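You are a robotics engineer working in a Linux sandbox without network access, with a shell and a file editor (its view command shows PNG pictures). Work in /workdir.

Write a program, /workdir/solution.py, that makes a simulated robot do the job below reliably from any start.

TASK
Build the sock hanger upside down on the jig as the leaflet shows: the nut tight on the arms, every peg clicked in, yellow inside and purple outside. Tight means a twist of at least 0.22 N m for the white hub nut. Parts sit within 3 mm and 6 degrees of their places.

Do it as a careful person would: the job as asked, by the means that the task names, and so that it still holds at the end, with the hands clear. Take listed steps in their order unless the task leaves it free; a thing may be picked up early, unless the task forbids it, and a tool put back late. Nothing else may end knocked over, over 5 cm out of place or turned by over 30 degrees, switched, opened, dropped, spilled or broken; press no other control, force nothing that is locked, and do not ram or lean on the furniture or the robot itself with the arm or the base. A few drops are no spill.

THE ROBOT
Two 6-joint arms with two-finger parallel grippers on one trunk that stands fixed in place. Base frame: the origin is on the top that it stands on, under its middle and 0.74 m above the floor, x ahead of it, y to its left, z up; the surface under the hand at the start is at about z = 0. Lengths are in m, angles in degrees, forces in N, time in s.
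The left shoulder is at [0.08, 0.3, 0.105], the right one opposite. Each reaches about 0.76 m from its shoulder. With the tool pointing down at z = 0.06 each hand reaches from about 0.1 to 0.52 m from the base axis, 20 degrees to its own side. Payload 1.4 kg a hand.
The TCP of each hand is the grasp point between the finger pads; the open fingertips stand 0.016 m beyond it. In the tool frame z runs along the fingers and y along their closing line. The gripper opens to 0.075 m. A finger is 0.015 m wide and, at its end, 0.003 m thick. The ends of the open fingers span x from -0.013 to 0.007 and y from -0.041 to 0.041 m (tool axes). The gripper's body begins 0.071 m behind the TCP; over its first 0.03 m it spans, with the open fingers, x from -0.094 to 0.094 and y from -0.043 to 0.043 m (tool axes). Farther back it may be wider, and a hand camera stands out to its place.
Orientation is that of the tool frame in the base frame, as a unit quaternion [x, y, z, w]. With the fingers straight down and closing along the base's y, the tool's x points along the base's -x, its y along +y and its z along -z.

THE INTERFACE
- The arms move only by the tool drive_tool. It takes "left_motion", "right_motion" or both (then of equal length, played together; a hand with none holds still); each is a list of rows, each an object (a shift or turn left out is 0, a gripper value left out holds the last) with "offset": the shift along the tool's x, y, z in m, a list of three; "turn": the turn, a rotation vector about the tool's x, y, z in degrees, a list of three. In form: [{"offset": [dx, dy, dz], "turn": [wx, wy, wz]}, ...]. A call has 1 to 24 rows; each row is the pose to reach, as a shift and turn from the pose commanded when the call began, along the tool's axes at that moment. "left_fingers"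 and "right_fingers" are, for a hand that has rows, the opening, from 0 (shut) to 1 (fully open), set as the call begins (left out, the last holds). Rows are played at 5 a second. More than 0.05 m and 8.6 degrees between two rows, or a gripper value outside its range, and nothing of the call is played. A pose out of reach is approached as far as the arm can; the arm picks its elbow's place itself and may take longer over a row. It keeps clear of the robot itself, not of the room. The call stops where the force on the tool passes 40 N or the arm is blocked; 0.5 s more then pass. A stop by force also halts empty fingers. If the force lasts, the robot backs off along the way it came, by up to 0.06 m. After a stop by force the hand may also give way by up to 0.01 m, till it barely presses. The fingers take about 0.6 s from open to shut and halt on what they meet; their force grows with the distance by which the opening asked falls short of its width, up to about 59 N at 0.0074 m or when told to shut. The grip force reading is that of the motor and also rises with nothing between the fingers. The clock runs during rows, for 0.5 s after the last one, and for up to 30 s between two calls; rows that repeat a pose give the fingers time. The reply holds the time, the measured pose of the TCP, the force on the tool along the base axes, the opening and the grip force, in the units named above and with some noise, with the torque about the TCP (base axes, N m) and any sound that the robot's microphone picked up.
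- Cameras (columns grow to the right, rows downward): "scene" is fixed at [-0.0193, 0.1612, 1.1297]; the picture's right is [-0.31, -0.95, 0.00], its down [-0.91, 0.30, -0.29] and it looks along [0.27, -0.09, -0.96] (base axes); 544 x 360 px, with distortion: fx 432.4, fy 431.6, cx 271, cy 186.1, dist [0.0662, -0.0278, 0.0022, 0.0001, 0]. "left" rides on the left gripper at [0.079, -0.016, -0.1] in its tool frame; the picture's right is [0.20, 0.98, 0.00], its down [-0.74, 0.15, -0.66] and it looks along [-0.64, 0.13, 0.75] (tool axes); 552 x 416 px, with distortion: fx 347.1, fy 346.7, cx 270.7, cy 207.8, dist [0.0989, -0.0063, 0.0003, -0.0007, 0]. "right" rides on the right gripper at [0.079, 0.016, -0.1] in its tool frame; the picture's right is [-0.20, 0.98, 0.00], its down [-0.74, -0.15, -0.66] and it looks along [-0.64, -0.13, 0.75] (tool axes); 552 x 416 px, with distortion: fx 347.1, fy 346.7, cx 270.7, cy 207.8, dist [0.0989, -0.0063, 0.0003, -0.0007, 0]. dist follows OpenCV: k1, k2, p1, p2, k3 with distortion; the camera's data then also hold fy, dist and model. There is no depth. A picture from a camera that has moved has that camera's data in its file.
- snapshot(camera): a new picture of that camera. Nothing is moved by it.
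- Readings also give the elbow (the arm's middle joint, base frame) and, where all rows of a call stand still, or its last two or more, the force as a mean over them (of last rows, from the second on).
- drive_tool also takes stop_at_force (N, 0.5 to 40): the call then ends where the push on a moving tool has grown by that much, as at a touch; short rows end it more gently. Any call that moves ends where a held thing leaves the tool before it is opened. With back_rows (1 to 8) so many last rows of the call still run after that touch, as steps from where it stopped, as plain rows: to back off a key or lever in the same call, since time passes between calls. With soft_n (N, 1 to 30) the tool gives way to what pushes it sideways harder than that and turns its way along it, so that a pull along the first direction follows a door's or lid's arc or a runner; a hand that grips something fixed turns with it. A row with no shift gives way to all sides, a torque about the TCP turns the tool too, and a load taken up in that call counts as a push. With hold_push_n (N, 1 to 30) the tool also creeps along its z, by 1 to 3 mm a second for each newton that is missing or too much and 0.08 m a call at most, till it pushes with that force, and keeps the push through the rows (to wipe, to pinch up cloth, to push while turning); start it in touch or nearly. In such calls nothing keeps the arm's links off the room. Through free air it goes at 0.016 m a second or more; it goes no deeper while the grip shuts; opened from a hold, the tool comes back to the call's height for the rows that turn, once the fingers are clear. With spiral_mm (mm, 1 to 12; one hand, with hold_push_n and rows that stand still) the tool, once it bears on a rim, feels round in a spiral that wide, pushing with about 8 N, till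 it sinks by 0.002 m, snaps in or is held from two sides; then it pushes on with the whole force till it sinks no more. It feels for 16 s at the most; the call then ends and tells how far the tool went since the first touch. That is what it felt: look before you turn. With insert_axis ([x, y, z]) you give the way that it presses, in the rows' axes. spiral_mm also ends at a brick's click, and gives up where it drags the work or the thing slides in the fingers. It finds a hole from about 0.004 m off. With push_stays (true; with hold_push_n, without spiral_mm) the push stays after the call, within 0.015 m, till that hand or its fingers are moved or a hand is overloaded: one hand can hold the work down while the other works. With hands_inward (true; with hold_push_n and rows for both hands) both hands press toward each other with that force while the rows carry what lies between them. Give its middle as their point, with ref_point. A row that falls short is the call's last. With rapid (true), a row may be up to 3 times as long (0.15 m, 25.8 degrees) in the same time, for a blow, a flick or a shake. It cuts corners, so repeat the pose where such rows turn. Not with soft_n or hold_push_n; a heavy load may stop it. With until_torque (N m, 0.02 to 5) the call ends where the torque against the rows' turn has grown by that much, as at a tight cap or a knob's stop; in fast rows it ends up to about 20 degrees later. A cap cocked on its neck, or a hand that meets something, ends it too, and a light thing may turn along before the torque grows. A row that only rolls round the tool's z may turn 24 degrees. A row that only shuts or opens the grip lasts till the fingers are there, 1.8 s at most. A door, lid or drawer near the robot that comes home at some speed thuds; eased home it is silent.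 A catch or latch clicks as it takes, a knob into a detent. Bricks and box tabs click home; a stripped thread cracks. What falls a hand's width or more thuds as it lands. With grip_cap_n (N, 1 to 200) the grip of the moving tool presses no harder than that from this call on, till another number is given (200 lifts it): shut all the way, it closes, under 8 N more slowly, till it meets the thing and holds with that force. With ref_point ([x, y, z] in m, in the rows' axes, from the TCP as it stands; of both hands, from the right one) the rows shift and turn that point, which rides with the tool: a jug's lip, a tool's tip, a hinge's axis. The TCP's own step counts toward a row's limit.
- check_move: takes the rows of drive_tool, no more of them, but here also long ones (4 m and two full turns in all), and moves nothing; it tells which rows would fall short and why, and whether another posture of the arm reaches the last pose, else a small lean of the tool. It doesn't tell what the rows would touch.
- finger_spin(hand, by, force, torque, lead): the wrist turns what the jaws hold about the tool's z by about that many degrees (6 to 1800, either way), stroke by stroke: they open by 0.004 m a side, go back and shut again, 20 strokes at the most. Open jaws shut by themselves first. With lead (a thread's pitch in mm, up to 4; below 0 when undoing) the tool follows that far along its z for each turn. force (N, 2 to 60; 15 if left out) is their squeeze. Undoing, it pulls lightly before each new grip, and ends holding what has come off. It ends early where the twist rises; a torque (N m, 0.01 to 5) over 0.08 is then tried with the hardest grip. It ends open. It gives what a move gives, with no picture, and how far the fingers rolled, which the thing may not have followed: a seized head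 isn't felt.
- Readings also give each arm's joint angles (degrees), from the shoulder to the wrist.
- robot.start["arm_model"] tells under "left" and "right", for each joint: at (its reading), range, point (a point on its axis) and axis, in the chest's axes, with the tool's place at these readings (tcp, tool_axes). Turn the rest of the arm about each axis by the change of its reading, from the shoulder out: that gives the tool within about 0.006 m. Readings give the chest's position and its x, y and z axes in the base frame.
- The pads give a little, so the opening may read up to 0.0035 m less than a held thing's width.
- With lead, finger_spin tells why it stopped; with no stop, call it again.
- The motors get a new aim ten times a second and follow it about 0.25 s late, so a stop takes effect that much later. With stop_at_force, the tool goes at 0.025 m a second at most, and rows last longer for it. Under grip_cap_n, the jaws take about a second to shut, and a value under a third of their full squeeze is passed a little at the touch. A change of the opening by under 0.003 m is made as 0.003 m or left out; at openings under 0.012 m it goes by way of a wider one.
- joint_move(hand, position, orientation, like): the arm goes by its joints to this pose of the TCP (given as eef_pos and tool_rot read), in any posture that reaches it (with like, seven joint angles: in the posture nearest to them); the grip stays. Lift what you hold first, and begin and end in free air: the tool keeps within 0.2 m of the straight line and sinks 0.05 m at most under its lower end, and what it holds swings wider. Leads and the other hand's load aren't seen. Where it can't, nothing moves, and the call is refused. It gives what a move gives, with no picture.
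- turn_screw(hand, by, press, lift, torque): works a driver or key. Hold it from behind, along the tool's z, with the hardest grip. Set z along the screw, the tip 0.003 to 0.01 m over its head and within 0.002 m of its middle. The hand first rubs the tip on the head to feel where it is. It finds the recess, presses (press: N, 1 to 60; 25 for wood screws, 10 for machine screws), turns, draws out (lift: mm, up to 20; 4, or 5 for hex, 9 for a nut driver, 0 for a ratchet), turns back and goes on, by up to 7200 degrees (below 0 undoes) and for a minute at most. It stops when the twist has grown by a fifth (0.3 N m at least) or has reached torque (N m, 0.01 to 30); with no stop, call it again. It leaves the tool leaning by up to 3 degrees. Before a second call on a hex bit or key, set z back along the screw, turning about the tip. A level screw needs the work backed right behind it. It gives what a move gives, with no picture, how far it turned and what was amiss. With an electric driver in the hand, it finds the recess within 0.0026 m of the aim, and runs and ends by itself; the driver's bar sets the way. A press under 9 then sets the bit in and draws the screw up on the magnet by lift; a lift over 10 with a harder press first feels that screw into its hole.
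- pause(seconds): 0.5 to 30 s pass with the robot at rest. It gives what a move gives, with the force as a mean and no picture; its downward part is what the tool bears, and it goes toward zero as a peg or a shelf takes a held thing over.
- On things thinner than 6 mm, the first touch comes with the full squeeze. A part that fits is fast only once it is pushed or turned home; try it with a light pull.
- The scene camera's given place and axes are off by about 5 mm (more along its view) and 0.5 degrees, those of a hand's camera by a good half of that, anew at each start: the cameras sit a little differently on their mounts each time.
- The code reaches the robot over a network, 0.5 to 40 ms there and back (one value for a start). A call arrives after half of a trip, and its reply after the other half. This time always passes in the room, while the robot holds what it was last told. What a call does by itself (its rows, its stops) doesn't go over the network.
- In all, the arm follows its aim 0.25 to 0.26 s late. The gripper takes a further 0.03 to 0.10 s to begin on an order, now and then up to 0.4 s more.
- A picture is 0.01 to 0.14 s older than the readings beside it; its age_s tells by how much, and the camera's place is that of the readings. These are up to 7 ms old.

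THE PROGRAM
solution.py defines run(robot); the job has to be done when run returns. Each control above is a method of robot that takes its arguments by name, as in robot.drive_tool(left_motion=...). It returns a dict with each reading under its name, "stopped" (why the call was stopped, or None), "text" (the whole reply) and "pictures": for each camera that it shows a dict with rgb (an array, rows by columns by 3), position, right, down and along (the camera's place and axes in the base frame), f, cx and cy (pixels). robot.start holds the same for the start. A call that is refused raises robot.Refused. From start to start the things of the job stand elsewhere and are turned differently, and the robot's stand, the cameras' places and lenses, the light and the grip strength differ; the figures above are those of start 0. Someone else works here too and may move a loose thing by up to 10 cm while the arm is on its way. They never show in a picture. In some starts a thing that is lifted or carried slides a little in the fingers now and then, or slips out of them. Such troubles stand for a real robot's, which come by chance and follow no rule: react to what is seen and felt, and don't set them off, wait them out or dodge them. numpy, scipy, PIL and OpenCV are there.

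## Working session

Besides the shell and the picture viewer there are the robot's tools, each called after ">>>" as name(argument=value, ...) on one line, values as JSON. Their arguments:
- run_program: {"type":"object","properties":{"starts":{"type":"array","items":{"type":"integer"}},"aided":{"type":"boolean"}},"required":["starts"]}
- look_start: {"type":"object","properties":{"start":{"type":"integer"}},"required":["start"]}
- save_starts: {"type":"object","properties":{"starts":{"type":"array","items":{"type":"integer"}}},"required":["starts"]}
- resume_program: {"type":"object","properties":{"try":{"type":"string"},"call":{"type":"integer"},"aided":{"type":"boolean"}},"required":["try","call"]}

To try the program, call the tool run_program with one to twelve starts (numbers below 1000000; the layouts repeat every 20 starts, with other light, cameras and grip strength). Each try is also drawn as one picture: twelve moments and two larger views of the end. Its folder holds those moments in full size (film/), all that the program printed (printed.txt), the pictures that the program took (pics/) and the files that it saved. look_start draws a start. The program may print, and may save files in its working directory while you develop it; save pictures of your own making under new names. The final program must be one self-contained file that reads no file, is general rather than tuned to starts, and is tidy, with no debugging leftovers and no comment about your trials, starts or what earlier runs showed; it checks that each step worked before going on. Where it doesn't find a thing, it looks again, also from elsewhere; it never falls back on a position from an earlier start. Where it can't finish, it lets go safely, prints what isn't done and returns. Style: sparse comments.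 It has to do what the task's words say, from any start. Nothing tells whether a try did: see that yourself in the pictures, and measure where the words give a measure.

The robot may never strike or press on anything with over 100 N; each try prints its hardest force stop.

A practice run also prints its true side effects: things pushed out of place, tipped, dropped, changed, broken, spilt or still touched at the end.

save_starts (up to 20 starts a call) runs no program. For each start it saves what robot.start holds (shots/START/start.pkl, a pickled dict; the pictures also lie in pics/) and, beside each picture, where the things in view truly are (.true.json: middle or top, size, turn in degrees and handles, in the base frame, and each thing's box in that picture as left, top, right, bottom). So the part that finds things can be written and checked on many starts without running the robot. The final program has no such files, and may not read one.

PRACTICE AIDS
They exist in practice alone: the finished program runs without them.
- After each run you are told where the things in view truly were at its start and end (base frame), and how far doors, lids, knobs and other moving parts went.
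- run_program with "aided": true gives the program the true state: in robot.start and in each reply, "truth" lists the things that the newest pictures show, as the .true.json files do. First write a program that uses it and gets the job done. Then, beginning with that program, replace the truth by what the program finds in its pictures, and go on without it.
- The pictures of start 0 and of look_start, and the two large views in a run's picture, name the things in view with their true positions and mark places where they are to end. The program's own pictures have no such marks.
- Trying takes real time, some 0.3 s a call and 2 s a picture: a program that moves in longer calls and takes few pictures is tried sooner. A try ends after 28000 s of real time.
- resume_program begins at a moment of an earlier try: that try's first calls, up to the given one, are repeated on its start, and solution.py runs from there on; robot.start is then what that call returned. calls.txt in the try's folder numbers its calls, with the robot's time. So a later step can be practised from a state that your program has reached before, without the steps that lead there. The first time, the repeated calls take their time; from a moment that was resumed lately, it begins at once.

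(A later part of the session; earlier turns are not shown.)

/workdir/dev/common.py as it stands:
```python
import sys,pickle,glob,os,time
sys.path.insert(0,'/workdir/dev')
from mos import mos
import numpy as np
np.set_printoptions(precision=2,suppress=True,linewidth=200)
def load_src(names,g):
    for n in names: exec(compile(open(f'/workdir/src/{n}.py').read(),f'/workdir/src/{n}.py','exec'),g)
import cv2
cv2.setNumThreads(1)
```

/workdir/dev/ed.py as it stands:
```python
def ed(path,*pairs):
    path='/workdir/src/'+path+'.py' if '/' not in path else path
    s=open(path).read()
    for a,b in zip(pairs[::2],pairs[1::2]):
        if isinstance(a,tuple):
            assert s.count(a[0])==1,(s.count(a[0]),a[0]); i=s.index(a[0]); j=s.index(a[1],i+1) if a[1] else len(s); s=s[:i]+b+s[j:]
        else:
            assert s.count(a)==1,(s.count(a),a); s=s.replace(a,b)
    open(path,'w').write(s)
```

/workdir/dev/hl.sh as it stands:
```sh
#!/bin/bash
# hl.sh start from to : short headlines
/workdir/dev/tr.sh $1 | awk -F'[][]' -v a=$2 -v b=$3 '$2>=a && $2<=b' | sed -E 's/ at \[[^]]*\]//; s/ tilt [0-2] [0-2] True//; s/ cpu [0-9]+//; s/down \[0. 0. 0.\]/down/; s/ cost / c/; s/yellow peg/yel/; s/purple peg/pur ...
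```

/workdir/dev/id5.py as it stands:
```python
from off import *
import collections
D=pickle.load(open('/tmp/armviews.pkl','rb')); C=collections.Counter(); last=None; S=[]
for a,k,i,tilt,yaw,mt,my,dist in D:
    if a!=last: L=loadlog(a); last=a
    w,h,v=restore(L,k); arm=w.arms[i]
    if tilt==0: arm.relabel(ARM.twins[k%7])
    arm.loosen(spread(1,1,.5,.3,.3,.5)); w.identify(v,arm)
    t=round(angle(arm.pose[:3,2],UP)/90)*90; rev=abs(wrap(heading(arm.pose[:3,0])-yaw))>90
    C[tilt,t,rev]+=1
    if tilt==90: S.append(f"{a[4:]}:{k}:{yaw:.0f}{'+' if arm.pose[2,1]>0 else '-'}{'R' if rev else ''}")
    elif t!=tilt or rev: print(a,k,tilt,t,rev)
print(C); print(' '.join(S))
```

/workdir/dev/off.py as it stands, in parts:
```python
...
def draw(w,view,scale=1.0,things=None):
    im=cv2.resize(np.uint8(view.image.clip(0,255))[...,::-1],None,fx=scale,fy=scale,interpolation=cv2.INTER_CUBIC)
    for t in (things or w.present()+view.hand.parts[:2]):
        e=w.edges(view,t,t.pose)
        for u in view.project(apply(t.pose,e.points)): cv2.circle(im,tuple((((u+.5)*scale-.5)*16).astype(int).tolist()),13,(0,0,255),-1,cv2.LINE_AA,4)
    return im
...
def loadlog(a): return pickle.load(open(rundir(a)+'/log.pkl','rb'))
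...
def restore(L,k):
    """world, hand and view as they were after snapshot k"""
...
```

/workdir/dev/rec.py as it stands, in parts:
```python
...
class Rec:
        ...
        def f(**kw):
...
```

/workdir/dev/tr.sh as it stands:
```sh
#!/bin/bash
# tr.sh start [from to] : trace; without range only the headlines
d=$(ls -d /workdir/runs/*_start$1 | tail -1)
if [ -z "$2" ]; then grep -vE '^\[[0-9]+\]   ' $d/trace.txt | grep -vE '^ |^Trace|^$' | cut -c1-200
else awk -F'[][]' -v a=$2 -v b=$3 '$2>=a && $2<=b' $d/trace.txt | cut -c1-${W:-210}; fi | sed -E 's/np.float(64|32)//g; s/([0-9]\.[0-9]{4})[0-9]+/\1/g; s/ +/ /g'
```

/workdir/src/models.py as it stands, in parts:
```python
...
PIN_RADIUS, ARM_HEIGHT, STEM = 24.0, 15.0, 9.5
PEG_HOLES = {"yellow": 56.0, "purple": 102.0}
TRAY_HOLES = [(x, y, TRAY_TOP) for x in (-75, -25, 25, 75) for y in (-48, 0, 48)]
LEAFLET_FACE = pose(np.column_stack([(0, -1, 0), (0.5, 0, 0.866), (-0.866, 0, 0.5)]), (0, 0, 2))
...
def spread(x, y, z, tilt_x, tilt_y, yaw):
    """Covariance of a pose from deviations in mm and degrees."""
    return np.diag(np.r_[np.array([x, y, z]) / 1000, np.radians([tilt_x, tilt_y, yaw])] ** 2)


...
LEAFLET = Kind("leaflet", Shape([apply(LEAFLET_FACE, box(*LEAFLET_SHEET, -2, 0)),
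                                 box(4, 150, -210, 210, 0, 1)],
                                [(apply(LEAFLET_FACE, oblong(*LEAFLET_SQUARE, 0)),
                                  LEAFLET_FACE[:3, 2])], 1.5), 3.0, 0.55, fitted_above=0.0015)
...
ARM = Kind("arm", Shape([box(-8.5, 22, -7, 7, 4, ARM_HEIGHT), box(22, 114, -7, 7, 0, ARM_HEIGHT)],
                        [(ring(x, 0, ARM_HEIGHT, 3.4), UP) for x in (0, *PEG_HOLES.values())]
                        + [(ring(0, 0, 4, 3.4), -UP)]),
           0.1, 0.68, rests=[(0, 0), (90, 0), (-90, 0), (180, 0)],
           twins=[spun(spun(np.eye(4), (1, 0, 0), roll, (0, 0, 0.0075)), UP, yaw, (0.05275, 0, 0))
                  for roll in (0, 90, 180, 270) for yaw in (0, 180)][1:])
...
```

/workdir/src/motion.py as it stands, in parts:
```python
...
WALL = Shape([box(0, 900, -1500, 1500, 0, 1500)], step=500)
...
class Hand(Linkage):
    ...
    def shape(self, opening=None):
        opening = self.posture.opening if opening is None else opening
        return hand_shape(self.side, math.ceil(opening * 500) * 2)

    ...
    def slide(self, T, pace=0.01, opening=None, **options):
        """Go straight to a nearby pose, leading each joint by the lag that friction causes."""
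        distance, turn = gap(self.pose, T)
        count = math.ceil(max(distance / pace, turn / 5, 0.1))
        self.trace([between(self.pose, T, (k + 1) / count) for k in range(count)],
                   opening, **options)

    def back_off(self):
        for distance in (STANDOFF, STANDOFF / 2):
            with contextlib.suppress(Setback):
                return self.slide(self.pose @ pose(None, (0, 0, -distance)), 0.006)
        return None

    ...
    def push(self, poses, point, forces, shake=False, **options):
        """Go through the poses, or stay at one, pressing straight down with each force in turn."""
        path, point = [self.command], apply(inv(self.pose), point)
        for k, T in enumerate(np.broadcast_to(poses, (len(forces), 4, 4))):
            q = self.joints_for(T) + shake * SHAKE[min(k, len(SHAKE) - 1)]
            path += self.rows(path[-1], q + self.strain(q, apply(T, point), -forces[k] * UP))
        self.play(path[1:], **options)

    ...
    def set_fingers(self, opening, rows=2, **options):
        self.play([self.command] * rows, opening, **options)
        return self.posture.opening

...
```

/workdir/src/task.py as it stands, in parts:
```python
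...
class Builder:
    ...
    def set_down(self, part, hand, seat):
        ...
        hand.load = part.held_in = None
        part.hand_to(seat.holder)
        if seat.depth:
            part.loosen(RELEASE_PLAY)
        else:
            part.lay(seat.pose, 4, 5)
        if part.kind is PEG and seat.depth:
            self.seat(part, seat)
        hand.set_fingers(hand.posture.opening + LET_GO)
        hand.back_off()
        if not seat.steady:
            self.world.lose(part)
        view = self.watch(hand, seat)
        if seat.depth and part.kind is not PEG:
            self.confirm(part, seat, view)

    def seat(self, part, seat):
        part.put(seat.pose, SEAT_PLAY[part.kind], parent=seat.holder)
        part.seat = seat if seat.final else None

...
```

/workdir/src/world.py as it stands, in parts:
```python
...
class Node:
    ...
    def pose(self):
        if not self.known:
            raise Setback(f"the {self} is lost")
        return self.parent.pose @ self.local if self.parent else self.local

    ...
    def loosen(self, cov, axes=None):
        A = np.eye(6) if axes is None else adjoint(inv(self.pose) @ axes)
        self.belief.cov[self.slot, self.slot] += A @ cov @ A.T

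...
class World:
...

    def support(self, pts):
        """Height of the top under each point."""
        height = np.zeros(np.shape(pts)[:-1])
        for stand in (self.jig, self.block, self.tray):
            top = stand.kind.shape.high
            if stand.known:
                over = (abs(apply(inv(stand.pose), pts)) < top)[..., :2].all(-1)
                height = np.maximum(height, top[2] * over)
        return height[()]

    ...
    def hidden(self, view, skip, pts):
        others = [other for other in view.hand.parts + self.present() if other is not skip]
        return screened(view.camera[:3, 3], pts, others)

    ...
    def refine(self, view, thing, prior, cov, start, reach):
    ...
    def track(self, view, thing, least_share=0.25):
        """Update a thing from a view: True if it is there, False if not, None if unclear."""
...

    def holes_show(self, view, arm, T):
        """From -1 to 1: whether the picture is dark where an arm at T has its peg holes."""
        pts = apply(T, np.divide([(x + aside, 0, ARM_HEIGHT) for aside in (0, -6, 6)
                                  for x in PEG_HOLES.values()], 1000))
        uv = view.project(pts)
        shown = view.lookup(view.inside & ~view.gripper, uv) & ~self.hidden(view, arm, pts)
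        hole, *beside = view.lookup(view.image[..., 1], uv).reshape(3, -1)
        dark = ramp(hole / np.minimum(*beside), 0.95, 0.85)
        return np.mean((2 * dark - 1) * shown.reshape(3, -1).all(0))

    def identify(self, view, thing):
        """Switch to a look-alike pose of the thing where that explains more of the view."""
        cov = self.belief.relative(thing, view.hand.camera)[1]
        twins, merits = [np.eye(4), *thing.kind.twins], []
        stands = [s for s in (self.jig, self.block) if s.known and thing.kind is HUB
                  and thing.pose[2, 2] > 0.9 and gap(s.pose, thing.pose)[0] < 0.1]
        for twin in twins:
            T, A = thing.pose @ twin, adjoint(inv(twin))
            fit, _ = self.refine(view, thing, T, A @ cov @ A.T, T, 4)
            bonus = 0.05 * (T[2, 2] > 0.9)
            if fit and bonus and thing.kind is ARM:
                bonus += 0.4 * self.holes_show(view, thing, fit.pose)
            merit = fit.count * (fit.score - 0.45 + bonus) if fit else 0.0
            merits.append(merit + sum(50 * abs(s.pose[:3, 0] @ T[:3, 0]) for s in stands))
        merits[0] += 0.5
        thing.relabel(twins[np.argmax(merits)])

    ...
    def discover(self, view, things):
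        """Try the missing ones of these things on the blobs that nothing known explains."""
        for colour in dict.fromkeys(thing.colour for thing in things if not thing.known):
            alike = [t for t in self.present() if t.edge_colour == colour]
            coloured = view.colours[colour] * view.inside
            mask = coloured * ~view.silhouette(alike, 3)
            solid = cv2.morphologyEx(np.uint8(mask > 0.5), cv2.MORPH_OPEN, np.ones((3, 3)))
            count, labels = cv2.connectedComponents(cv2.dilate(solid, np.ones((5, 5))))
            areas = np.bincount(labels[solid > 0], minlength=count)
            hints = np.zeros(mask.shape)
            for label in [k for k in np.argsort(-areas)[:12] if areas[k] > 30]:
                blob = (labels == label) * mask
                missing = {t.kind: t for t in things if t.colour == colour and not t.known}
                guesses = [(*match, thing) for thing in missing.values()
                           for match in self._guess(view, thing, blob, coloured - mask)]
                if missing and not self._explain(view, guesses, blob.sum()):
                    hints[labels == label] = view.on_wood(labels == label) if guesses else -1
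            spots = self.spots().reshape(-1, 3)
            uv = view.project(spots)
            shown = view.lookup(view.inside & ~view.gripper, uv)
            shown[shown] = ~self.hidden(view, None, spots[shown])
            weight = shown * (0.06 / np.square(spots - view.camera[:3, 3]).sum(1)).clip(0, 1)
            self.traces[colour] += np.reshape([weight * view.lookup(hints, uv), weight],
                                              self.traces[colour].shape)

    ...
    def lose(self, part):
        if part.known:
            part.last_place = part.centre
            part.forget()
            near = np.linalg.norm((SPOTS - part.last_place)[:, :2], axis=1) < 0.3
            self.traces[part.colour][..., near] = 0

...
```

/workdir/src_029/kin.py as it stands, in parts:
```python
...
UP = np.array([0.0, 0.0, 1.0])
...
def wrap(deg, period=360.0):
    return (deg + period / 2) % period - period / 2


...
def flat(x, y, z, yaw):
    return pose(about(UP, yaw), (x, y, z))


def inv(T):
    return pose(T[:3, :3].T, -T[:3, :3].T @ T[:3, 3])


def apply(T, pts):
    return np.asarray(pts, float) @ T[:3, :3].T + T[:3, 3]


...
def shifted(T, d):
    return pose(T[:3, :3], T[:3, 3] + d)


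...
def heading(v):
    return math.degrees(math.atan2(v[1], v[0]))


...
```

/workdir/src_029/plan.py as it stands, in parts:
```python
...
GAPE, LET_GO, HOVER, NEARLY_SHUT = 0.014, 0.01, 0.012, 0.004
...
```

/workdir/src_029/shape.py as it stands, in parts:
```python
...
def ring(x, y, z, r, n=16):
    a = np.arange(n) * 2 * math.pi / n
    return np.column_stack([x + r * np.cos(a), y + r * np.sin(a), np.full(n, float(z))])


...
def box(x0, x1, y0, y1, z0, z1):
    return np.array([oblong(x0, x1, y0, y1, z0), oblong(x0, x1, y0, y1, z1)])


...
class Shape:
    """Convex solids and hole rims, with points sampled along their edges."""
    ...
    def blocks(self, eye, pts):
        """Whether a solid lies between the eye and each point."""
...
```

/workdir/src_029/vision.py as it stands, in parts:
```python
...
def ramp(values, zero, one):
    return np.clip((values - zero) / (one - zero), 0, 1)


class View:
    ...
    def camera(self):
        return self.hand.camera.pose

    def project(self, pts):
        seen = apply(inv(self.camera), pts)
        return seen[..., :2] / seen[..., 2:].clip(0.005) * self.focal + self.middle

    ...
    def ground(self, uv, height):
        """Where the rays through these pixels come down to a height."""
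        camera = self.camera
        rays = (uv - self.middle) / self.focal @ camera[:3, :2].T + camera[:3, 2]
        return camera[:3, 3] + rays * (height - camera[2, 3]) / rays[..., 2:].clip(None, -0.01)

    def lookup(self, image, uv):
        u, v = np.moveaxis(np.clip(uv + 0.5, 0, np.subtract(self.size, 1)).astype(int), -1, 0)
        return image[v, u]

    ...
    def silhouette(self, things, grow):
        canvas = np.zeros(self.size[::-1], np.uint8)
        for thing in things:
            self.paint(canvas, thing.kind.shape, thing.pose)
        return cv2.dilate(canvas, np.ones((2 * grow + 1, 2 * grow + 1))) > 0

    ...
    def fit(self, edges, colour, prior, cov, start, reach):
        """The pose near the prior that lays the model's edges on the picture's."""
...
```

```bash
cd /workdir && for r in runs/02[5-9]* runs/030*; do [ -f $r/trace.txt ] && grep -E "^\[[0-9]+\] (PUT|PICK) +arm.*tilt [0-9]+ (33|123) " $r/trace.txt | sed "s|^|${r#runs/} |" | cut -c1-190; done | head -50; dev/hl.sh 118 840 925 | cut -c1-170 | head -40
```

```text
025_start26 [558] PICK arm [0.58 0.38 0.01] left cost 6.052 w 0.0145 at [100.    10.35   7.5 ] lean 10 58 to [0.56 0.43 0.  ] tilt 90 33 False cpu 126
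025_start26 [600] PICK arm [0.52 0.47 0.01] left cost 5.945 w 0.0145 at [100.    10.35   7.5 ] lean 10 58 to [0.59 0.45 0.  ] tilt 90 33 False cpu 130
025_start26 [615] PUT  arm [0.52 0.47 0.02] left cost 4.651 w 0.0141 at [100.48  10.78   7.22] lean 10 58 to [0.57 0.43 0.  ] tilt 90 33 False cpu 130
029_start66 [422] PICK arm [0.52 0.44 0.01] left cost 5.96 w 0.0145 at [100.    10.35   7.5 ] lean 10 58 to [0.59 0.46 0.  ] tilt 90 33 False cpu 87
029_start66 [434] PICK arm [0.52 0.43 0.01] left cost 5.915 w 0.0145 at [100.    10.35   7.5 ] lean 10 58 to [0.57 0.43 0.  ] tilt 90 33 False cpu 89
029_start66 [450] PUT  arm [0.52 0.43 0.02] left cost 4.886 w 0.0142 at [100.4   10.41   7.33] lean 10 57 to [ 0.28 -0.37  0.  ] tilt 90 33 False cpu 90
029_start66 [467] PICK arm [ 0.32 -0.34  0.01] right cost 6.684 w 0.0145 at [100.    8.9   7.5] lean 0 57 to [ 0.4  -0.32  0.  ] tilt 90 33 False cpu 95
029_start66 [494] PUT  arm [ 0.32 -0.34  0.02] right cost 6.108 w 0.0142 at [99.42  8.35  7.08] lean 0 59 to [ 0.37 -0.31  0.  ] tilt 92 33 False cpu 97
029_start66 [508] PICK arm [ 0.38 -0.26  0.01] right cost 6.894 w 0.0145 at [100.    8.9   7.5] lean 0 57 to [ 0.38 -0.31  0.  ] tilt 90 33 False cpu 99
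029_start66 [523] PUT  arm [ 0.38 -0.26  0.02] right cost 5.935 w 0.0142 at [99.69  9.78  6.94] lean 0 58 to [ 0.38 -0.32  0.  ] tilt 92 33 False cpu 100
029_start69 [470] PICK arm [0.61 0.45 0.01] left cost 7.436 w 0.0145 at [56.   12.17  7.5 ] lean 30 62 to [ 0.25 -0.33  0.  ] tilt 90 33 False cpu 97
029_start69 [486] PUT  arm [0.61 0.45 0.02] left cost 7.057 w 0.014 at [56.52 14.2   7.5 ] lean 30 62 to [0.5  0.46 0.  ] tilt 90 33 False cpu 98
029_start69 [561] PUT  arm [0.65 0.31 0.02] left cost 1.785 w 0.0131 at [103.07  -0.    18.46] lean 25 34 to [0.57 0.56 0.  ] tilt 24 33 False cpu 109
029_start69 [564] PUT  arm [0.57 0.51 0.02] left cost 1.815 w 0.0131 at [102.71   0.28  23.16] lean 34 34 to [0.58 0.43 0.  ] tilt 33 33 False cpu 109
030_start101 [595] PICK arm [0.56 0.26 0.01] left cost 6.928 w 0.0145 at [100.   -11.45   7.5 ] lean 20 59 to [0.14 0.72 0.  ] tilt 90 33 False cpu 200
030_start101 [847] PICK arm [0.56 0.25 0.01] left cost 7.021 w 0.0145 at [100.   -11.45   7.5 ] lean 20 59 to [0.08 0.73 0.  ] tilt 90 33 False cpu 375
030_start101 [863] PUT  arm [0.56 0.25 0.02] left cost 4.892 w 0.0143 at [100.84 -11.69   7.5 ] lean 20 59 to [0.14 0.7  0.  ] tilt 90 33 False cpu 379
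030_start111 [296] PICK arm [0.41 0.16 0.01] left cost 5.878 w 0.0145 at [56.   10.35  7.5 ] lean 10 58 to [0.53 0.32 0.  ] tilt 90 33 False cpu 53
030_start111 [312] PUT  arm [0.41 0.16 0.02] left cost 4.55 w 0.0143 at [55.17  9.41  7.32] lean 9 58 to [0.59 0.31 0.  ] tilt 90 33 False cpu 54
030_start118 [471] PICK arm [0.49 0.25 0.01] left cost 6.235 w 0.0145 at [ 5.    0.   -2.35] lean 10 58 to [0.54 0.44 0.01] tilt 180 123 False cpu 119
030_start118 [486] PUT  arm [0.49 0.25 0.02] left cost 4.525 w 0.013 at [ 5.59  0.   -1.7 ] lean 10 58 to [0.59 0.41 0.01] tilt 180 123 False cpu 121
030_start118 [653] PICK arm [0.53 0.35 0.01] left cost 7.021 w 0.0145 at [ 5.  -8.9  7.5] lean 0 57 to [0.55 0.45 0.  ] tilt 90 33 False cpu 143
030_start118 [832] PICK arm [0.24 0.24 0.01] left cost 5.775 w 0.0145 at [  5.   -10.35   7.5 ] lean 10 58 to [0.56 0.41 0.  ] tilt 90 33 False cpu 160
030_start118 [848] PICK arm [0.24 0.24 0.01] left cost 6.186 w 0.0145 at [56.   -9.27  7.5 ] lean 10 58 to [0.54 0.45 0.  ] tilt 90 33 False cpu 162
030_start118 [864] PUT  arm [0.24 0.24 0.02] left cost 4.837 w 0.0143 at [54.52 -8.53  7.08] lean 10 58 to [0.55 0.45 0.  ] tilt 90 33 False cpu 163
[846] gripped arm 0.009 0.0145 ((0.0005), 0.2190)
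[848] SETBACK the grip on the arm failed ['install', 'pick']
[848] PICK arm [0.24 0.24 0.01] left c6.186 w 0.0145 lean 10 58 to [0.54 0.45 0. ] tilt 90 33 False
[862] gripped arm 0.0143 0.0145 ((0.0003), 0.1172)
[864] changed False
[864] PUT arm [0.24 0.24 0.02] left c4.837 w 0.0143 lean 10 58 to [0.55 0.45 0. ] tilt 90 33 False
[875] DRAG (array([-0.2, 0. , 0. ]), (-10.1100))
[879] PICK arm [0.59 0.41 0.01] left c5.292 w 0.014 lean 30 30 to [0.36 0.01 0.07]
[890] stale the arm lies otherwise than thought
[890] PICK arm [0.59 0.41 0.01] left c8.581 w 0.014 lean 30 30 to [ 0.12 0.12 -0. ] tilt 0 0 False
[901] stale the arm lies otherwise than thought
[901] PICK arm [0.59 0.41 0.01] left c5.287 w 0.014 lean 30 30 to [0.36 0.01 0.07]
[915] gripped arm 0.0141 0.014 ((0.0006), 0.1424)
[917] changed False
[917] PUT arm [0.59 0.41 0.02] left c2.575 w 0.0141 lean 30 30 to [0.36 0.01 0.07]
```

```bash
cd /workdir && cat src/motion.py
```

```text
# ------------------------------------------------------------------ motion

STAND = Shape([lathe([(58, 0), (58, 50), (45, 130)], n=10), box(-120, 30, -30, 30, 0, 700),
               *(lathe([(42, 0), (42, 75)], 60, y, 10) for y in (-300, 300)),
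               *(box(20, 90, y - 100, y + 100, 0, 3) for y in (-300, 300))], step=3)
WALL = Shape([box(0, 900, -1500, 1500, 0, 1500)], step=500)
LEVERS = np.radians([0.5, 0.45, 0.4, 0.28, 0.2, 0.14])
PARKED = np.array([-50.0, -15.0, 100.0, 70.0, 90.0, 0.0])
FRICTION_LAG = np.array([0.15, 0.15, 0.22, 0.16, 0.16, 0.22])
SHAKE = np.outer(np.linspace(0.6, 0, 10) * (-1) ** np.arange(10), (1, 1, -1, 1, -1, 1))
STANDOFF, WIDE_OPEN = 0.03, 0.075
COMPLIANCE = np.array([0.74, 0.77, 0.74, 6.2, 7.0, 6.0])  # degrees per N m


def span(turns):
    """About how far the hand goes when the joints turn by so much."""
    return np.linalg.norm(turns * LEVERS, axis=-1)


@functools.lru_cache(maxsize=None)
def hand_shape(side, opening_mm):
    y = -16 * SIDE[side]
    fingers = [(solid + (0, opening_mm / 2, 0)) * (1, s, 1)
               for solid in FINGER_SOLIDS for s in (1, -1)]
    return Shape([*fingers, box(-99, 8, -47, 47, -103, -59), box(62, 99, y - 19, y + 19, -123, -84),
                  lathe([(35, -205), (35, -103)], x=-44, n=8),
                  box(-10, 62, y - 14, y + 14, -126, -97)], step=1.0)


class Room:
    """All that one arm has to keep clear of, as it is known just now."""

    def __init__(self, hand, skip=()):
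        self.hand, world, other = hand, hand.world, hand.other
        items = [(thing.kind.shape, thing.pose, 0.005 * (thing is world.leaflet))
                 for thing in world.present() if thing not in (*skip, hand.load)]
        parked, self.other_links = other.links(PARKED)
        items += [(STAND, np.eye(4), 0.0), (other.shape(), parked, 0.04)]
        if world.leaflet.known:
            axes = world.axes()
            back = apply(inv(axes) @ world.leaflet.pose, LEAFLET.shape.corners)[:, 0].max()
            items.append((WALL, axes @ flat(back, 0, 0, 0), 0.0))
        self.items = [(shape, inv(T), apply(T, shape.probes), extra) for shape, T, extra in items]
        self.centres = np.array([apply(T, shape.centre) for shape, T, _ in items])
        self.radii = np.array([shape.radius + extra for shape, _, extra in items])

    def clearance(self, shape, T, cap=0.02):
        back, probes = inv(T), apply(T, shape.probes)
        least = min(cap, probes[:, 2].min())
        bounds = shape.distance(apply(back, self.centres)) - self.radii
        for k in np.flatnonzero(bounds < cap):
            obstacle, into, points, extra = self.items[k]
            least = min(least, obstacle.clearance(apply(into, probes), cap + extra) - extra,
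                        shape.clearance(apply(back, points), cap + extra) - extra)
        return least

    def sift(self, tools, opening):
        """A quick, rough test of many tool poses: False where the hand has no room."""
        fine = self.hand.solve(tools)[1] > 4
        pts = apply_each(tools[fine], self.hand.shape(opening).probes[::9])
        hit = pts[..., 2] < 0
        for (obstacle, into, _, _), centre, radius in zip(self.items, self.centres, self.radii):
            if (np.linalg.norm(tools[fine, :3, 3] - centre, axis=1) < radius + 0.22).any():
                local = apply(into, pts)
                near = ((local > obstacle.low - 0.003) & (local < obstacle.high + 0.003)).all(-1)
                hit[near] |= obstacle.distance(local[near]) < 0.003
        fine[fine] = ~hit.any(1)
        return fine

    def link_clearance(self, links, tool):
        shape = self.hand.shape(WIDE_OPEN)
        apart = np.linalg.norm(links[:, None] - self.other_links, axis=2) - LINK_RADII
        own = apply(inv(tool), links[:4, None]) - shape.probes
        near = shape.distance(apply(inv(tool), self.other_links))
        least = min((apart.min(1) - LINK_RADII).min() - 0.02, (near - LINK_RADII).min() - 0.02,
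                    (np.linalg.norm(own, axis=2).min(1) - LINK_RADII[:4]).min() - 0.008)
        moving, radii = links[2:], LINK_RADII[2:]
        bounds = np.linalg.norm(moving[:, None] - self.centres, axis=2) - self.radii
        for k in np.flatnonzero(bounds.min(0) < 0.07):
            obstacle, into, _, extra = self.items[k]
            least = min(least, (obstacle.distance(apply(into, moving)) - radii).min() - extra)
        return least

    def pose_clearance(self, T, opening=None, loaded=True):
        q, room = self.hand.solve(T)
        return self.arm_clearance(q, opening, loaded, T) if room > 1 else -1.0

    def arm_clearance(self, q, opening=None, loaded=True, T=None):
        shape, load = self.hand.shape(opening), self.hand.load
        tool, links = self.hand.links(q)
        tool = tool if T is None else T
        least = self.clearance(shape, tool)
        if load and loaded:
            least = min(least, self.clearance(load.kind.shape, tool @ load.local))
        return least if least < -0.005 else min(least, self.link_clearance(links, tool))

    def route(self, start, goal):
        """Waypoints in joint space; the way may be as tight as its ends only near to them."""
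        ends = np.array([start, goal])
        tight = np.array([self.arm_clearance(q) for q in ends]) - 0.001

        def passable(a, b, margin=0.012):
            count = math.ceil(span(b - a) / 0.012) + 1
            order = np.argsort(np.arange(1, count + 1) * 0.618034 % 1) + 0.5
            return all(self.arm_clearance(q)
                       >= min(margin, (tight + 0.2 * (span(q - ends) - 0.03).clip(0)).min())
                       for q in a + np.outer(order / count, b - a))

        if passable(start, goal):
            return [goal]
        return self._hop(ends, passable) or self._burrow(ends, passable)

    def _hop(self, ends, passable):
        """The shortest way through a roadmap whose edges are checked as they are needed."""
        nodes = np.array([*ends, *(q for end in ends for q in self._detours(end, 42)
                                   if passable(q, q))])
        lengths, checked = span(nodes[:, None] - nodes) + 0.05, set()
        for _ in range(600):
            cost, before = dijkstra(lengths, indices=1, return_predecessors=True)
            if np.isinf(cost[0]):
                break
            path = [0]
            while path[-1] != 1:
                path.append(before[path[-1]])
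            for a, b in zip(path, path[1:]):
                if (a, b) not in checked and not passable(nodes[a], nodes[b]):
                    lengths[a, b] = lengths[b, a] = 0
                    break
                checked.add((a, b))
            else:
                return list(nodes[path[1:]])
        return None

    def _burrow(self, ends, passable):
        """A way through narrows, from random trees of short steps that grow until they meet."""
        trees = [[[end]] for end in ends]
        aims = [q for end in ends for q in self._detours(end, 900)]
        for aim in self.hand.world.rng.permutation(aims):
            reached = []
            for tree in trees:
                path = tree[span([branch[-1] for branch in tree] - aim).argmin()]
                for q in np.linspace(path[-1], aim, int(span(aim - path[-1]) / 0.02) + 2)[1:]:
                    if not passable(path[-1], q, 0.006):
                        break
                    tree.append(path := [*path, q])
                else:
                    reached.append(path)
            if len(reached) == 2:
                return reached[0][1:] + reached[1][-2::-1]
        raise Setback("no clear way")

    def _detours(self, q, count):
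        hand, rng = self.hand, self.hand.world.rng
        tool = hand.links(q)[0]
        out = direction(-SIDE[hand.side] * q[0])
        poses = [shifted(tool, d * way) for d in (0.02, 0.05, 0.1) for way in (UP, -tool[:3, 2])]
        poses += [shifted(tool, (0.04 + yaw % 60 / 700) * direction(yaw) + z * UP)
                  for yaw in range(0, 360, 30) for z in (0.01, 0.1)]
        for k in range(count):
            size = rng.uniform(0.2, 1) * (k < 30 or k % 2)
            T = spun(tool, np.cross(out, UP), size * rng.uniform(-10, 45), tool[:3, 3])
            T = spun(T, UP, rng.normal(0, 40) * (k > 30), tool[:3, 3])
            poses.append(shifted(T, size * 0.17 * UP + rng.normal(0, 0.04, 3) * (1, 1, size)))
        joints, room = hand.solve(np.array(poses))
        tucked = [(q[0], *arm, 90, roll) for arm in ((-10, 100, 65), (5, 80, 60), (0, 75, 40))
                  for roll in (q[5], 0)]
        return [*np.array(tucked), *joints[room > 2]][:count]


class Hand(Linkage):
    """Drives one arm to true poses."""

    def __init__(self, robot, world, side):
        super().__init__(world.belief, side)
        self.robot, self.world = robot, world
        self.reply, self.sounds = robot.start, ""
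        self.read(robot.start)
        self.command = self.posture.joints

    def shape(self, opening=None):
        opening = self.posture.opening if opening is None else opening
        return hand_shape(self.side, math.ceil(opening * 500) * 2)

    def solve(self, T):
        return inverse(self.side, inv(self.base) @ T, self.bias)

    def joints_for(self, T):
        q, room = self.solve(T)
        if room < 0:
            raise Setback("out of reach")
        return q + self.bias - self.bias_at(q)

    def call(self, control, **arguments):
        try:
            self.reply = getattr(self.robot, control)(**arguments)
        except self.robot.Refused as refusal:
            raise Setback(str(refusal)) from refusal
        self.read(self.reply)
        self.sounds += str(self.reply.get("heard", ""))
        return self.reply

    def play(self, path, opening=None, **options):
        """Play joint positions as rows."""
        if opening is not None:
            options[f"{self.side}_fingers"] = float(np.clip(opening / WIDE_OPEN, 0, 1))
        for first in range(0, len(path), 24):
            back = inv(forward(self.side, self.command))
            moves = [back @ forward(self.side, q) for q in path[first:first + 24]]
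            options[f"{self.side}_motion"] = [
                {"offset": move[:3, 3].tolist(), "turn": np.degrees(rotvec(move[:3, :3])).tolist()}
                for move in moves]
            reply = self.call("drive_tool", **options)
            self.command = path[first:first + 24][-1]
            trouble = reply["stopped"] or next((key for key in reply if "reach" in key), None)
            note("play", self, trouble)  # DEV
            if trouble:
                self.command = self.posture.joints
            if self.load and self.posture.opening < 0.002:
                trouble = f"the {self.load} slipped out"
                self.world.lose(self.load)
                self.load = None
            if trouble:
                raise Setback(trouble)

    def rows(self, start, goal):
        for count in itertools.count(1):
            path = np.linspace(start, goal, count + 1)
            poses = [forward(self.side, q) for q in path]
            if (np.array(list(map(gap, poses, poses[1:]))) < (0.035, 7.5)).all():
                return list(path[1:])

    def resync(self):
        """Command the pose outright; rows are relative, so their small errors add up."""
        T = forward(self.side, self.command)
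        with contextlib.suppress(Setback):
            self.call("joint_move", hand=self.side, position=T[:3, 3].tolist(),
                      orientation=Rotation.from_matrix(T[:3, :3]).as_quat().tolist(),
                      like=list(self.reply[f"{self.side}_joint angles"]))

    def travel(self, goal, opening=None):
        """Go to a pose or to joint angles by a way that touches nothing."""
        if goal is not PARKED:
            self.other.park()
        goal = self.joints_for(goal) if np.ndim(goal) == 2 else np.array(goal, float)
        if opening is not None and abs(opening - self.posture.opening) > 0.002:
            self.free_fingers(opening)
        path = [self.command]
        for q in Room(self).route(self.posture.joints, goal):
            path += [*self.rows(path[-1], q), q]
        self.play(path[1:])
        self.resync()

    def free_fingers(self, opening):
        """Set the opening, after drawing back as far as it takes to have room for that."""
        room, widths = Room(self), np.linspace(self.posture.opening, opening, 3)[1:]
        for rise in (0.0, 0.03, 0.06, 0.1):
            for T in (self.pose @ flat(0, 0, -rise, 0), shifted(self.pose, rise * UP)):
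                if all(room.pose_clearance(T, width) > 0.005 for width in widths):
                    if rise:
                        self.travel(T)
                    return self.set_fingers(opening, 1)
        self.park()
        return self.set_fingers(opening, 1)

    def park(self):
        if abs(self.posture.joints - PARKED).max() > 3:
            self.travel(PARKED)

    def slide(self, T, pace=0.01, opening=None, **options):
        """Go straight to a nearby pose, leading each joint by the lag that friction causes."""
        distance, turn = gap(self.pose, T)
        count = math.ceil(max(distance / pace, turn / 5, 0.1))
        self.trace([between(self.pose, T, (k + 1) / count) for k in range(count)],
                   opening, **options)

    def back_off(self):
        for distance in (STANDOFF, STANDOFF / 2):
            with contextlib.suppress(Setback):
                return self.slide(self.pose @ pose(None, (0, 0, -distance)), 0.006)
        return None

    def trace(self, poses, opening=None, **options):
        last, path = self.posture.joints, [self.command]
        lead = np.clip((self.command - last) / FRICTION_LAG, -1, 1)
        for q in map(self.joints_for, poses):
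            lead, last = np.clip(lead + (q - last) / 0.05, -1, 1), q
            path += self.rows(path[-1], q + lead * FRICTION_LAG)
        self.play(path[1:] + path[-1:], opening, **options)

    def strain(self, q, point, force):
        """How far the command has to lie beyond q for the soft joints to push at a point."""
        _, points, axes = chain(self.side, q + self.bias)
        J = twists(apply(self.base, points) - point, axes @ self.base[:3, :3].T)
        return COMPLIANCE * np.degrees(J[:3].T @ force)

    def push(self, poses, point, forces, shake=False, **options):
        """Go through the poses, or stay at one, pressing straight down with each force in turn."""
        path, point = [self.command], apply(inv(self.pose), point)
        for k, T in enumerate(np.broadcast_to(poses, (len(forces), 4, 4))):
            q = self.joints_for(T) + shake * SHAKE[min(k, len(SHAKE) - 1)]
            path += self.rows(path[-1], q + self.strain(q, apply(T, point), -forces[k] * UP))
        self.play(path[1:], **options)

    def settle(self, T, tolerance=0.0006):
        """Shake the joints about a pose, ever less, so that friction leaves them in the middle."""
        for attempt in range(4):
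            q = self.joints_for(T)
            if attempt:
                self.command = q + np.clip((self.posture.joints - q) / 2, -0.3, 0.3)
            self.play(self.rows(self.command, q) + list(q + SHAKE * (1 + attempt / 5)))
            note("settle", (T - self.pose)[:3, 3] * 1000)  # DEV
            if np.linalg.norm((T - self.pose)[:3, 3] * (1, 1, 0.15)) < tolerance:
                break

    def sees(self, T, pts):
        """Which points the camera would have in view, past the hand and its load, from T."""
        pts, eye = apply(inv(T), pts), self.camera.local[:3, 3]
        x, y, z = apply(inv(self.camera.local), pts).T
        shown = (abs(x) < 0.7 * z) & (abs(y) < 0.53 * z)
        for thing in filter(None, (*self.parts, self.load)):
            back = inv(thing.local)
            shown &= ~thing.kind.shape.blocks(apply(back, eye), apply(back, pts))
        return shown

    def set_fingers(self, opening, rows=2, **options):
        self.play([self.command] * rows, opening, **options)
        return self.posture.opening

    def picture(self):
        return View(self.robot.snapshot(camera=self.side)["pictures"][self.side], self)
```

```bash
cd /workdir/dev && python3 -B - <<'E'
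from ed import ed
ed('task','''        hand.set_fingers(hand.posture.opening + LET_GO)
        hand.back_off()
        if not seat.steady:
            self.world.lose(part)
''','''        opening = hand.posture.opening + LET_GO
        if not seat.steady:
            self.topple(part, hand)
        hand.set_fingers(opening)
        hand.back_off()
''','''    def seat(self, part, seat):''','''    def topple(self, part, hand):
        """Ease the grip on a part that stands on an edge, and draw it over towards the hand."""
        hand.push(hand.pose, hand.pose[:3, 3], [1, 2, 2.5])
        self.world.lose(part)
        hand.set_fingers(hand.posture.opening + LET_GO / 2)
        hand.slide(shifted(hand.pose, -0.025 * hand.pose[:3, 2] * (1, 1, 0)), 0.002)

    def seat(self, part, seat):''')
ed('motion','''            axes = world.axes()
            back = apply(inv(axes) @ world.leaflet.pose, LEAFLET.shape.corners)[:, 0].max()
            items.append((WALL, axes @ flat(back, 0, 0, 0), 0.0))
''','''            items.append((WALL, world.wall(), 0.0))
''')
ed('world','''    def support(self, pts):''','''    def wall(self):
        """The place of the wall behind the leaflet."""
        axes = self.axes()
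        corners = apply(inv(axes) @ self.leaflet.pose, LEAFLET.shape.corners)
        return axes @ flat(corners[:, 0].max(), 0, 0, 0)

    def support(self, pts):''',
'''            mask = coloured * ~view.silhouette(alike, 3)
''','''            mask = coloured * ~view.silhouette(alike, 3)
            if colour == "white" and self.jig.known and self.leaflet.known:
                mask *= apply(inv(self.wall()), view.ground(np.indices(view.size).T, 0))[..., 0] < 0
''',
('    def holes_show(','    def identify('),'''    def holes_show(self, view, arm, T):
        """From -1 to 1: whether the picture is dark where an arm at T has holes facing up."""
        holes = ARM_HOLES if T[2, 2] > 0 else UNDER_HOLES
        pts = apply(T, np.concatenate([holes + (x, 0, 0) for x in (0, -6, 6)]) / 1000)
        uv = view.project(pts)
        shown = view.lookup(view.inside & ~view.gripper, uv) & ~self.hidden(view, arm, pts)
        shown &= ~ARM.shape.blocks(apply(inv(T), view.camera[:3, 3]), apply(inv(T), pts))
        hole, *beside = view.lookup(view.image[..., 1], uv).reshape(3, -1)
        dark = ramp(hole / np.minimum(*beside), 0.95, 0.85)
        return np.mean((2 * dark - 1) * shown.reshape(3, -1).all(0))

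''','''            if fit and bonus and thing.kind is ARM:
''','''            if fit and thing.kind is ARM and abs(T[2, 2]) > 0.9:
''')
ed('models','''TRAY_HOLES =''','''ARM_HOLES, UNDER_HOLES = np.array([(x, 0, ARM_HEIGHT) for x in PEG_HOLES.values()]), np.array([(0, 0, 4.0)])
TRAY_HOLES =''')
E
python3 -B id5.py; cd ..; dev/hl.sh 118 60 175 | cut -c1-150 | head -30
```

```text
030:101 290 0 180 False
030:101 294 0 180 False
030:101 296 0 180 False
030:101 342 0 180 False
030:103 87 0 180 False
030:104 224 0 180 False
030:104 330 0 180 False
030:104 332 0 180 False
030:104 349 0 180 False
030:111 81 0 180 False
030:111 84 0 180 False
030:111 87 0 180 False
030:111 145 0 180 False
030:111 213 0 180 False
030:111 215 0 180 False
030:111 335 0 180 False
030:111 338 0 180 False
030:111 362 0 180 False
030:117 81 0 180 False
030:117 84 0 180 False
030:117 90 0 180 False
030:117 93 0 180 False
030:117 93 0 180 False
030:117 276 0 180 False
030:117 313 0 180 False
030:117 321 0 180 False
030:118 91 0 180 False
030:118 125 0 180 False
030:118 288 0 180 False
030:118 320 0 180 False
030:118 357 0 180 False
030:118 370 0 180 True
030:118 374 0 180 False
030:118 380 0 180 False
030:118 384 0 180 False
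030:118 386 0 180 False
030:118 402 0 180 False
030:118 410 0 180 False
030:118 433 0 180 False
030:118 549 0 180 False
Counter({(0, 0, False): 328, (90, 90, False): 53, (0, 180, False): 39, (90, 180, True): 10, (180, 180, False): 9, (90, 180, False): 4, (90, 90, True): 3, (90, 0, False): 1, (0, 180, True): 1})
101:539:58- 101:543:58- 101:571:62- 101:576:62- 101:580:60- 101:583:60- 101:587:60- 101:590:60- 101:595:59- 101:600:59- 101:605:59- 101:648:63- 101:652:63- 101:675:57- 101:679:57- 101:699:57- 101:704:57- 101:719:58- 101:724:58- 101:738:57- 101:742:57- 101:747:57- 101:750:57+ 101:777:59- 101:782:59- 101:813:60- 101:817:60+ 101:826:62- 101:830:62- 101:847:62- 101:850:62- 111:270:-58+ 111:274:-58+ 111:276:-58+ 111:282:-58+ 111:300:-58+ 111:304:-58+ 111:306:-58+ 111:323:90+ 111:327:90+ 111:424:90+ 118:653:-80- 118:656:-80+R 118:659:-80- 118:663:-80+R 118:665:-80- 118:815:150- 118:819:150+R 118:822:150- 118:825:150- 118:828:150- 118:832:150- 118:836:150- 118:852:151- 118:856:151-R 118:858:151-R 118:875:-59- 118:879:-59- 118:883:-59- 118:887:-59+R 118:889:-59+R 118:894:-59- 118:898:-59- 118:900:-59- 118:905:-59- 118:909:-59+R 118:911:-59+R 118:1011:-91-R 118:1015:-91+R 118:1020:-91+R 118:1022:-91+R
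[76] tray 0.7089
[76] leaflet 13.48 5.852
[111] search hub [ 0.62 -0.36 0.01]
[114] search hub [ 0.13 -0.69 0.01]
[117] search hub [ 0.1 -0.8 0.01]
[121] search hub [0.07 0.18 0.01]
[125] search hub [ 0.49 -0. 0.01]
[128] search hub [0.21 0.06 0.01]
[133] search hub [ 0.31 -0.72 0.01]
[138] search hub [0.39 0.18 0.01]
[143] search hub [ 0.49 -0.11 0.01]
[149] search hub [ 0.28 -0.47 0.01]
[153] search hub [ 0.37 -0.71 0.01]
[156] search hub [ 0.4 -0.61 0.07]
[159] SETBACK the hub was not found []
[159] search hub [0.49 0.09 0.01]
[165] search hub [ 0.33 -0.24 0.03]
[171] search hub [ 0.46 -0.68 0.01]
[174] search hub [0.1 0.03 0.01]
```

```bash
cd /workdir/dev && python3 -B - <<'E'
from ed import ed
ed('world',
('    def holes_show(','    def identify('),'''    def holes_show(self, view, arm, T):
        """From -1 to 1: whether the picture is dark where an arm at T has its peg holes."""
        pts = apply(T, np.divide([(x + aside, 0, ARM_HEIGHT) for aside in (0, -6, 6)
                                  for x in PEG_HOLES.values()], 1000))
        uv = view.project(pts)
        shown = view.lookup(view.inside & ~view.gripper, uv) & ~self.hidden(view, arm, pts)
        hole, *beside = view.lookup(view.image[..., 1], uv).reshape(3, -1)
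        dark = ramp(hole / np.minimum(*beside), 0.95, 0.85)
        return np.mean((2 * dark - 1) * shown.reshape(3, -1).all(0))

''',('            bonus = 0.05 *','            merit = fit'),'''            bonus = 0.05 * T[2, 2]
            if fit and thing.kind is ARM and T[2, 2] > 0.9:
                bonus += 0.4 * self.holes_show(view, thing, fit.pose)
''')
ed('models',('ARM_HOLES, UNDER','TRAY_HOLES ='),'')
E
python3 -B id5.py | cut -c1-1300
cat > id6.py <<'E'
from off import *
np.set_printoptions(precision=2,suppress=True,linewidth=200)
D=pickle.load(open('/tmp/armviews.pkl','rb')); L=loadlog('030:118'); ims=[]
for a,k,i,tilt,yaw,mt,my,dist in D:
    if a!='030:118' or k not in (656,663,819,856,887,1015): continue
    w,h,v=restore(L,k); arm=w.arms[i]; out=[]
    for tw in [np.eye(4),*ARM.twins]:
        T=arm.pose@tw; f,_=w.refine(v,arm,T,spread(1,1,.5,.3,.3,.5),T,4)
        out.append(f"{round(math.degrees(math.atan2(T[2,1],T[2,2]))/90)*90}{'R' if abs(wrap(heading(T[:3,0])-yaw))>90 else ''}:{f.score:.2f}x{f.count}")
    print(k,*out); arm.loosen(spread(1,1,.5,.3,.3,.5)); w.identify(v,arm); w.track(v,arm); ims.append(draw(w,v,1,[arm]))
mos(ims,'/workdir/v/a.png',3)
E
python3 -B id6.py
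```

```text
Counter({(0, 0, False): 368, (90, 90, False): 54, (90, 180, False): 9, (180, 180, False): 9, (90, 180, True): 4, (90, 90, True): 3, (90, 0, False): 1})
101:539:58- 101:543:58- 101:571:62- 101:576:62- 101:580:60- 101:583:60- 101:587:60- 101:590:60- 101:595:59- 101:600:59+ 101:605:59- 101:648:63- 101:652:63- 101:675:57- 101:679:57- 101:699:57- 101:704:57- 101:719:58- 101:724:58- 101:738:57- 101:742:57- 101:747:57- 101:750:57+ 101:777:59- 101:782:59- 101:813:60- 101:817:60+ 101:826:62- 101:830:62- 101:847:62- 101:850:62- 111:270:-58+ 111:274:-58+ 111:276:-58+ 111:282:-58+ 111:300:-58+ 111:304:-58+ 111:306:-58+ 111:323:90+ 111:327:90+ 111:424:90+ 118:653:-80- 118:656:-80- 118:659:-80- 118:663:-80- 118:665:-80- 118:815:150+ 118:819:150+R 118:822:150- 118:825:150- 118:828:150- 118:832:150- 118:836:150- 118:852:151- 118:856:151+ 118:858:151- 118:875:-59- 118:879:-59- 118:883:-59- 118:887:-59+R 118:889:-59- 118:894:-59- 118:898:-59- 118:900:-59- 118:905:-59- 118:909:-59+R 118:911:-59- 118:1011:-91-R 118:1015:-91+R 118:1020:-91+R 118:1022:-91+R
656 0:0.60x196 0R:0.59x197 90:0.53x183 90R:0.63x173 -180:0.63x198 180R:0.61x184 -90:0.62x212 -90R:0.62x182
663 0:0.58x304 0R:0.56x309 90:0.51x266 90R:0.50x294 -180:0.63x279 180R:0.54x292 -90:0.59x289 -90R:0.46x286
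819 0:0.63x215 0R:0.61x216 90:0.46x200 90R:0.55x208 180:0.63x209 180R:0.63x204 -90:0.59x208 -90R:0.55x197
856 -90:0.58x289 90R:0.51x295 0:0.55x305 -180R:0.51x289 90:0.52x265 -90R:0.46x285 180:0.58x275 0R:0.52x307
887 0:0.58x283 0R:0.57x288 90:0.45x264 90R:0.51x273 -180:0.60x277 180R:0.60x268 -90:0.58x274 -90R:0.49x256
1015 0:0.67x234 0R:0.69x231 90:0.67x236 90R:0.79x211 -180:0.61x231 180R:0.68x220 -90:0.75x229 -90R:0.73x233
```

View /workdir/v/a.png

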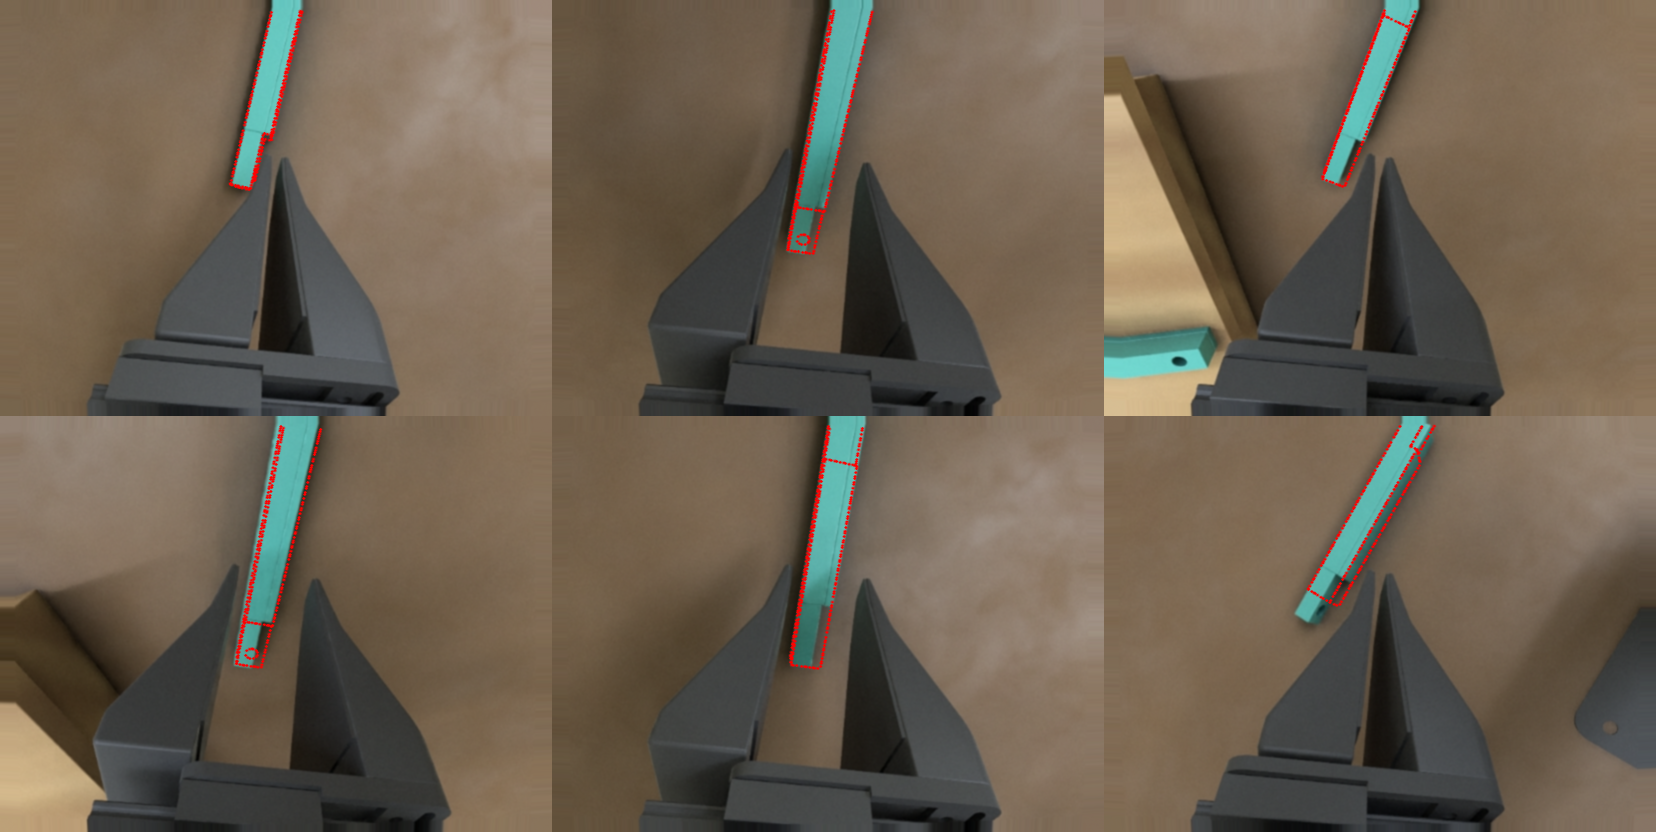

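```bash
cd /workdir/dev && cat > id7.py <<'E'
from off import *
np.set_printoptions(precision=3,suppress=True,linewidth=200)
D=pickle.load(open('/tmp/armviews.pkl','rb')); last=None; R={}
def mk(z,x): return Shape([box(-8.5, x, -7, 7, z, ARM_HEIGHT), box(x, 114, -7, 7, 0, ARM_HEIGHT)],[(ring(x, 0, ARM_HEIGHT, 3.4), UP) for x in (0, *PEG_HOLES.values())]+ [(ring(0, 0, z, 3.4), -UP)])
P=[(4,22),(4.5,22),(5,22),(5.5,22),(5,21),(5,20),(5,19)]; S=[mk(*p) for p in P]
for n,(a,k,i,tilt,yaw,mt,my,dist) in enumerate(D):
    if abs(mt-tilt)>10 or abs(wrap(yaw-my))>90 or dist>.3 or (tilt==0 and n%4): continue
    if a!=last: L=loadlog(a); last=a
    w,h,v=restore(L,k); arm=w.arms[i]; r=[]
    for s in S:
        ARM.shape=s; f,_=w.refine(v,arm,arm.pose,spread(1,1,.5,.3,.3,.5),arm.pose,4); r.append(f.score)
    R.setdefault(tilt,[]).append(r)
print(P)
for t,r in R.items(): print(t,len(r),np.mean(r,0))
E
python3 -B id7.py
```

```text
[(4, 22), (4.5, 22), (5, 22), (5.5, 22), (5, 21), (5, 20), (5, 19)]
0 68 [0.919 0.926 0.932 0.933 0.931 0.929 0.927]
90 46 [0.857 0.884 0.902 0.887 0.895 0.884 0.885]
180 8 [0.887 0.934 0.962 0.962 0.944 0.931 0.932]
```

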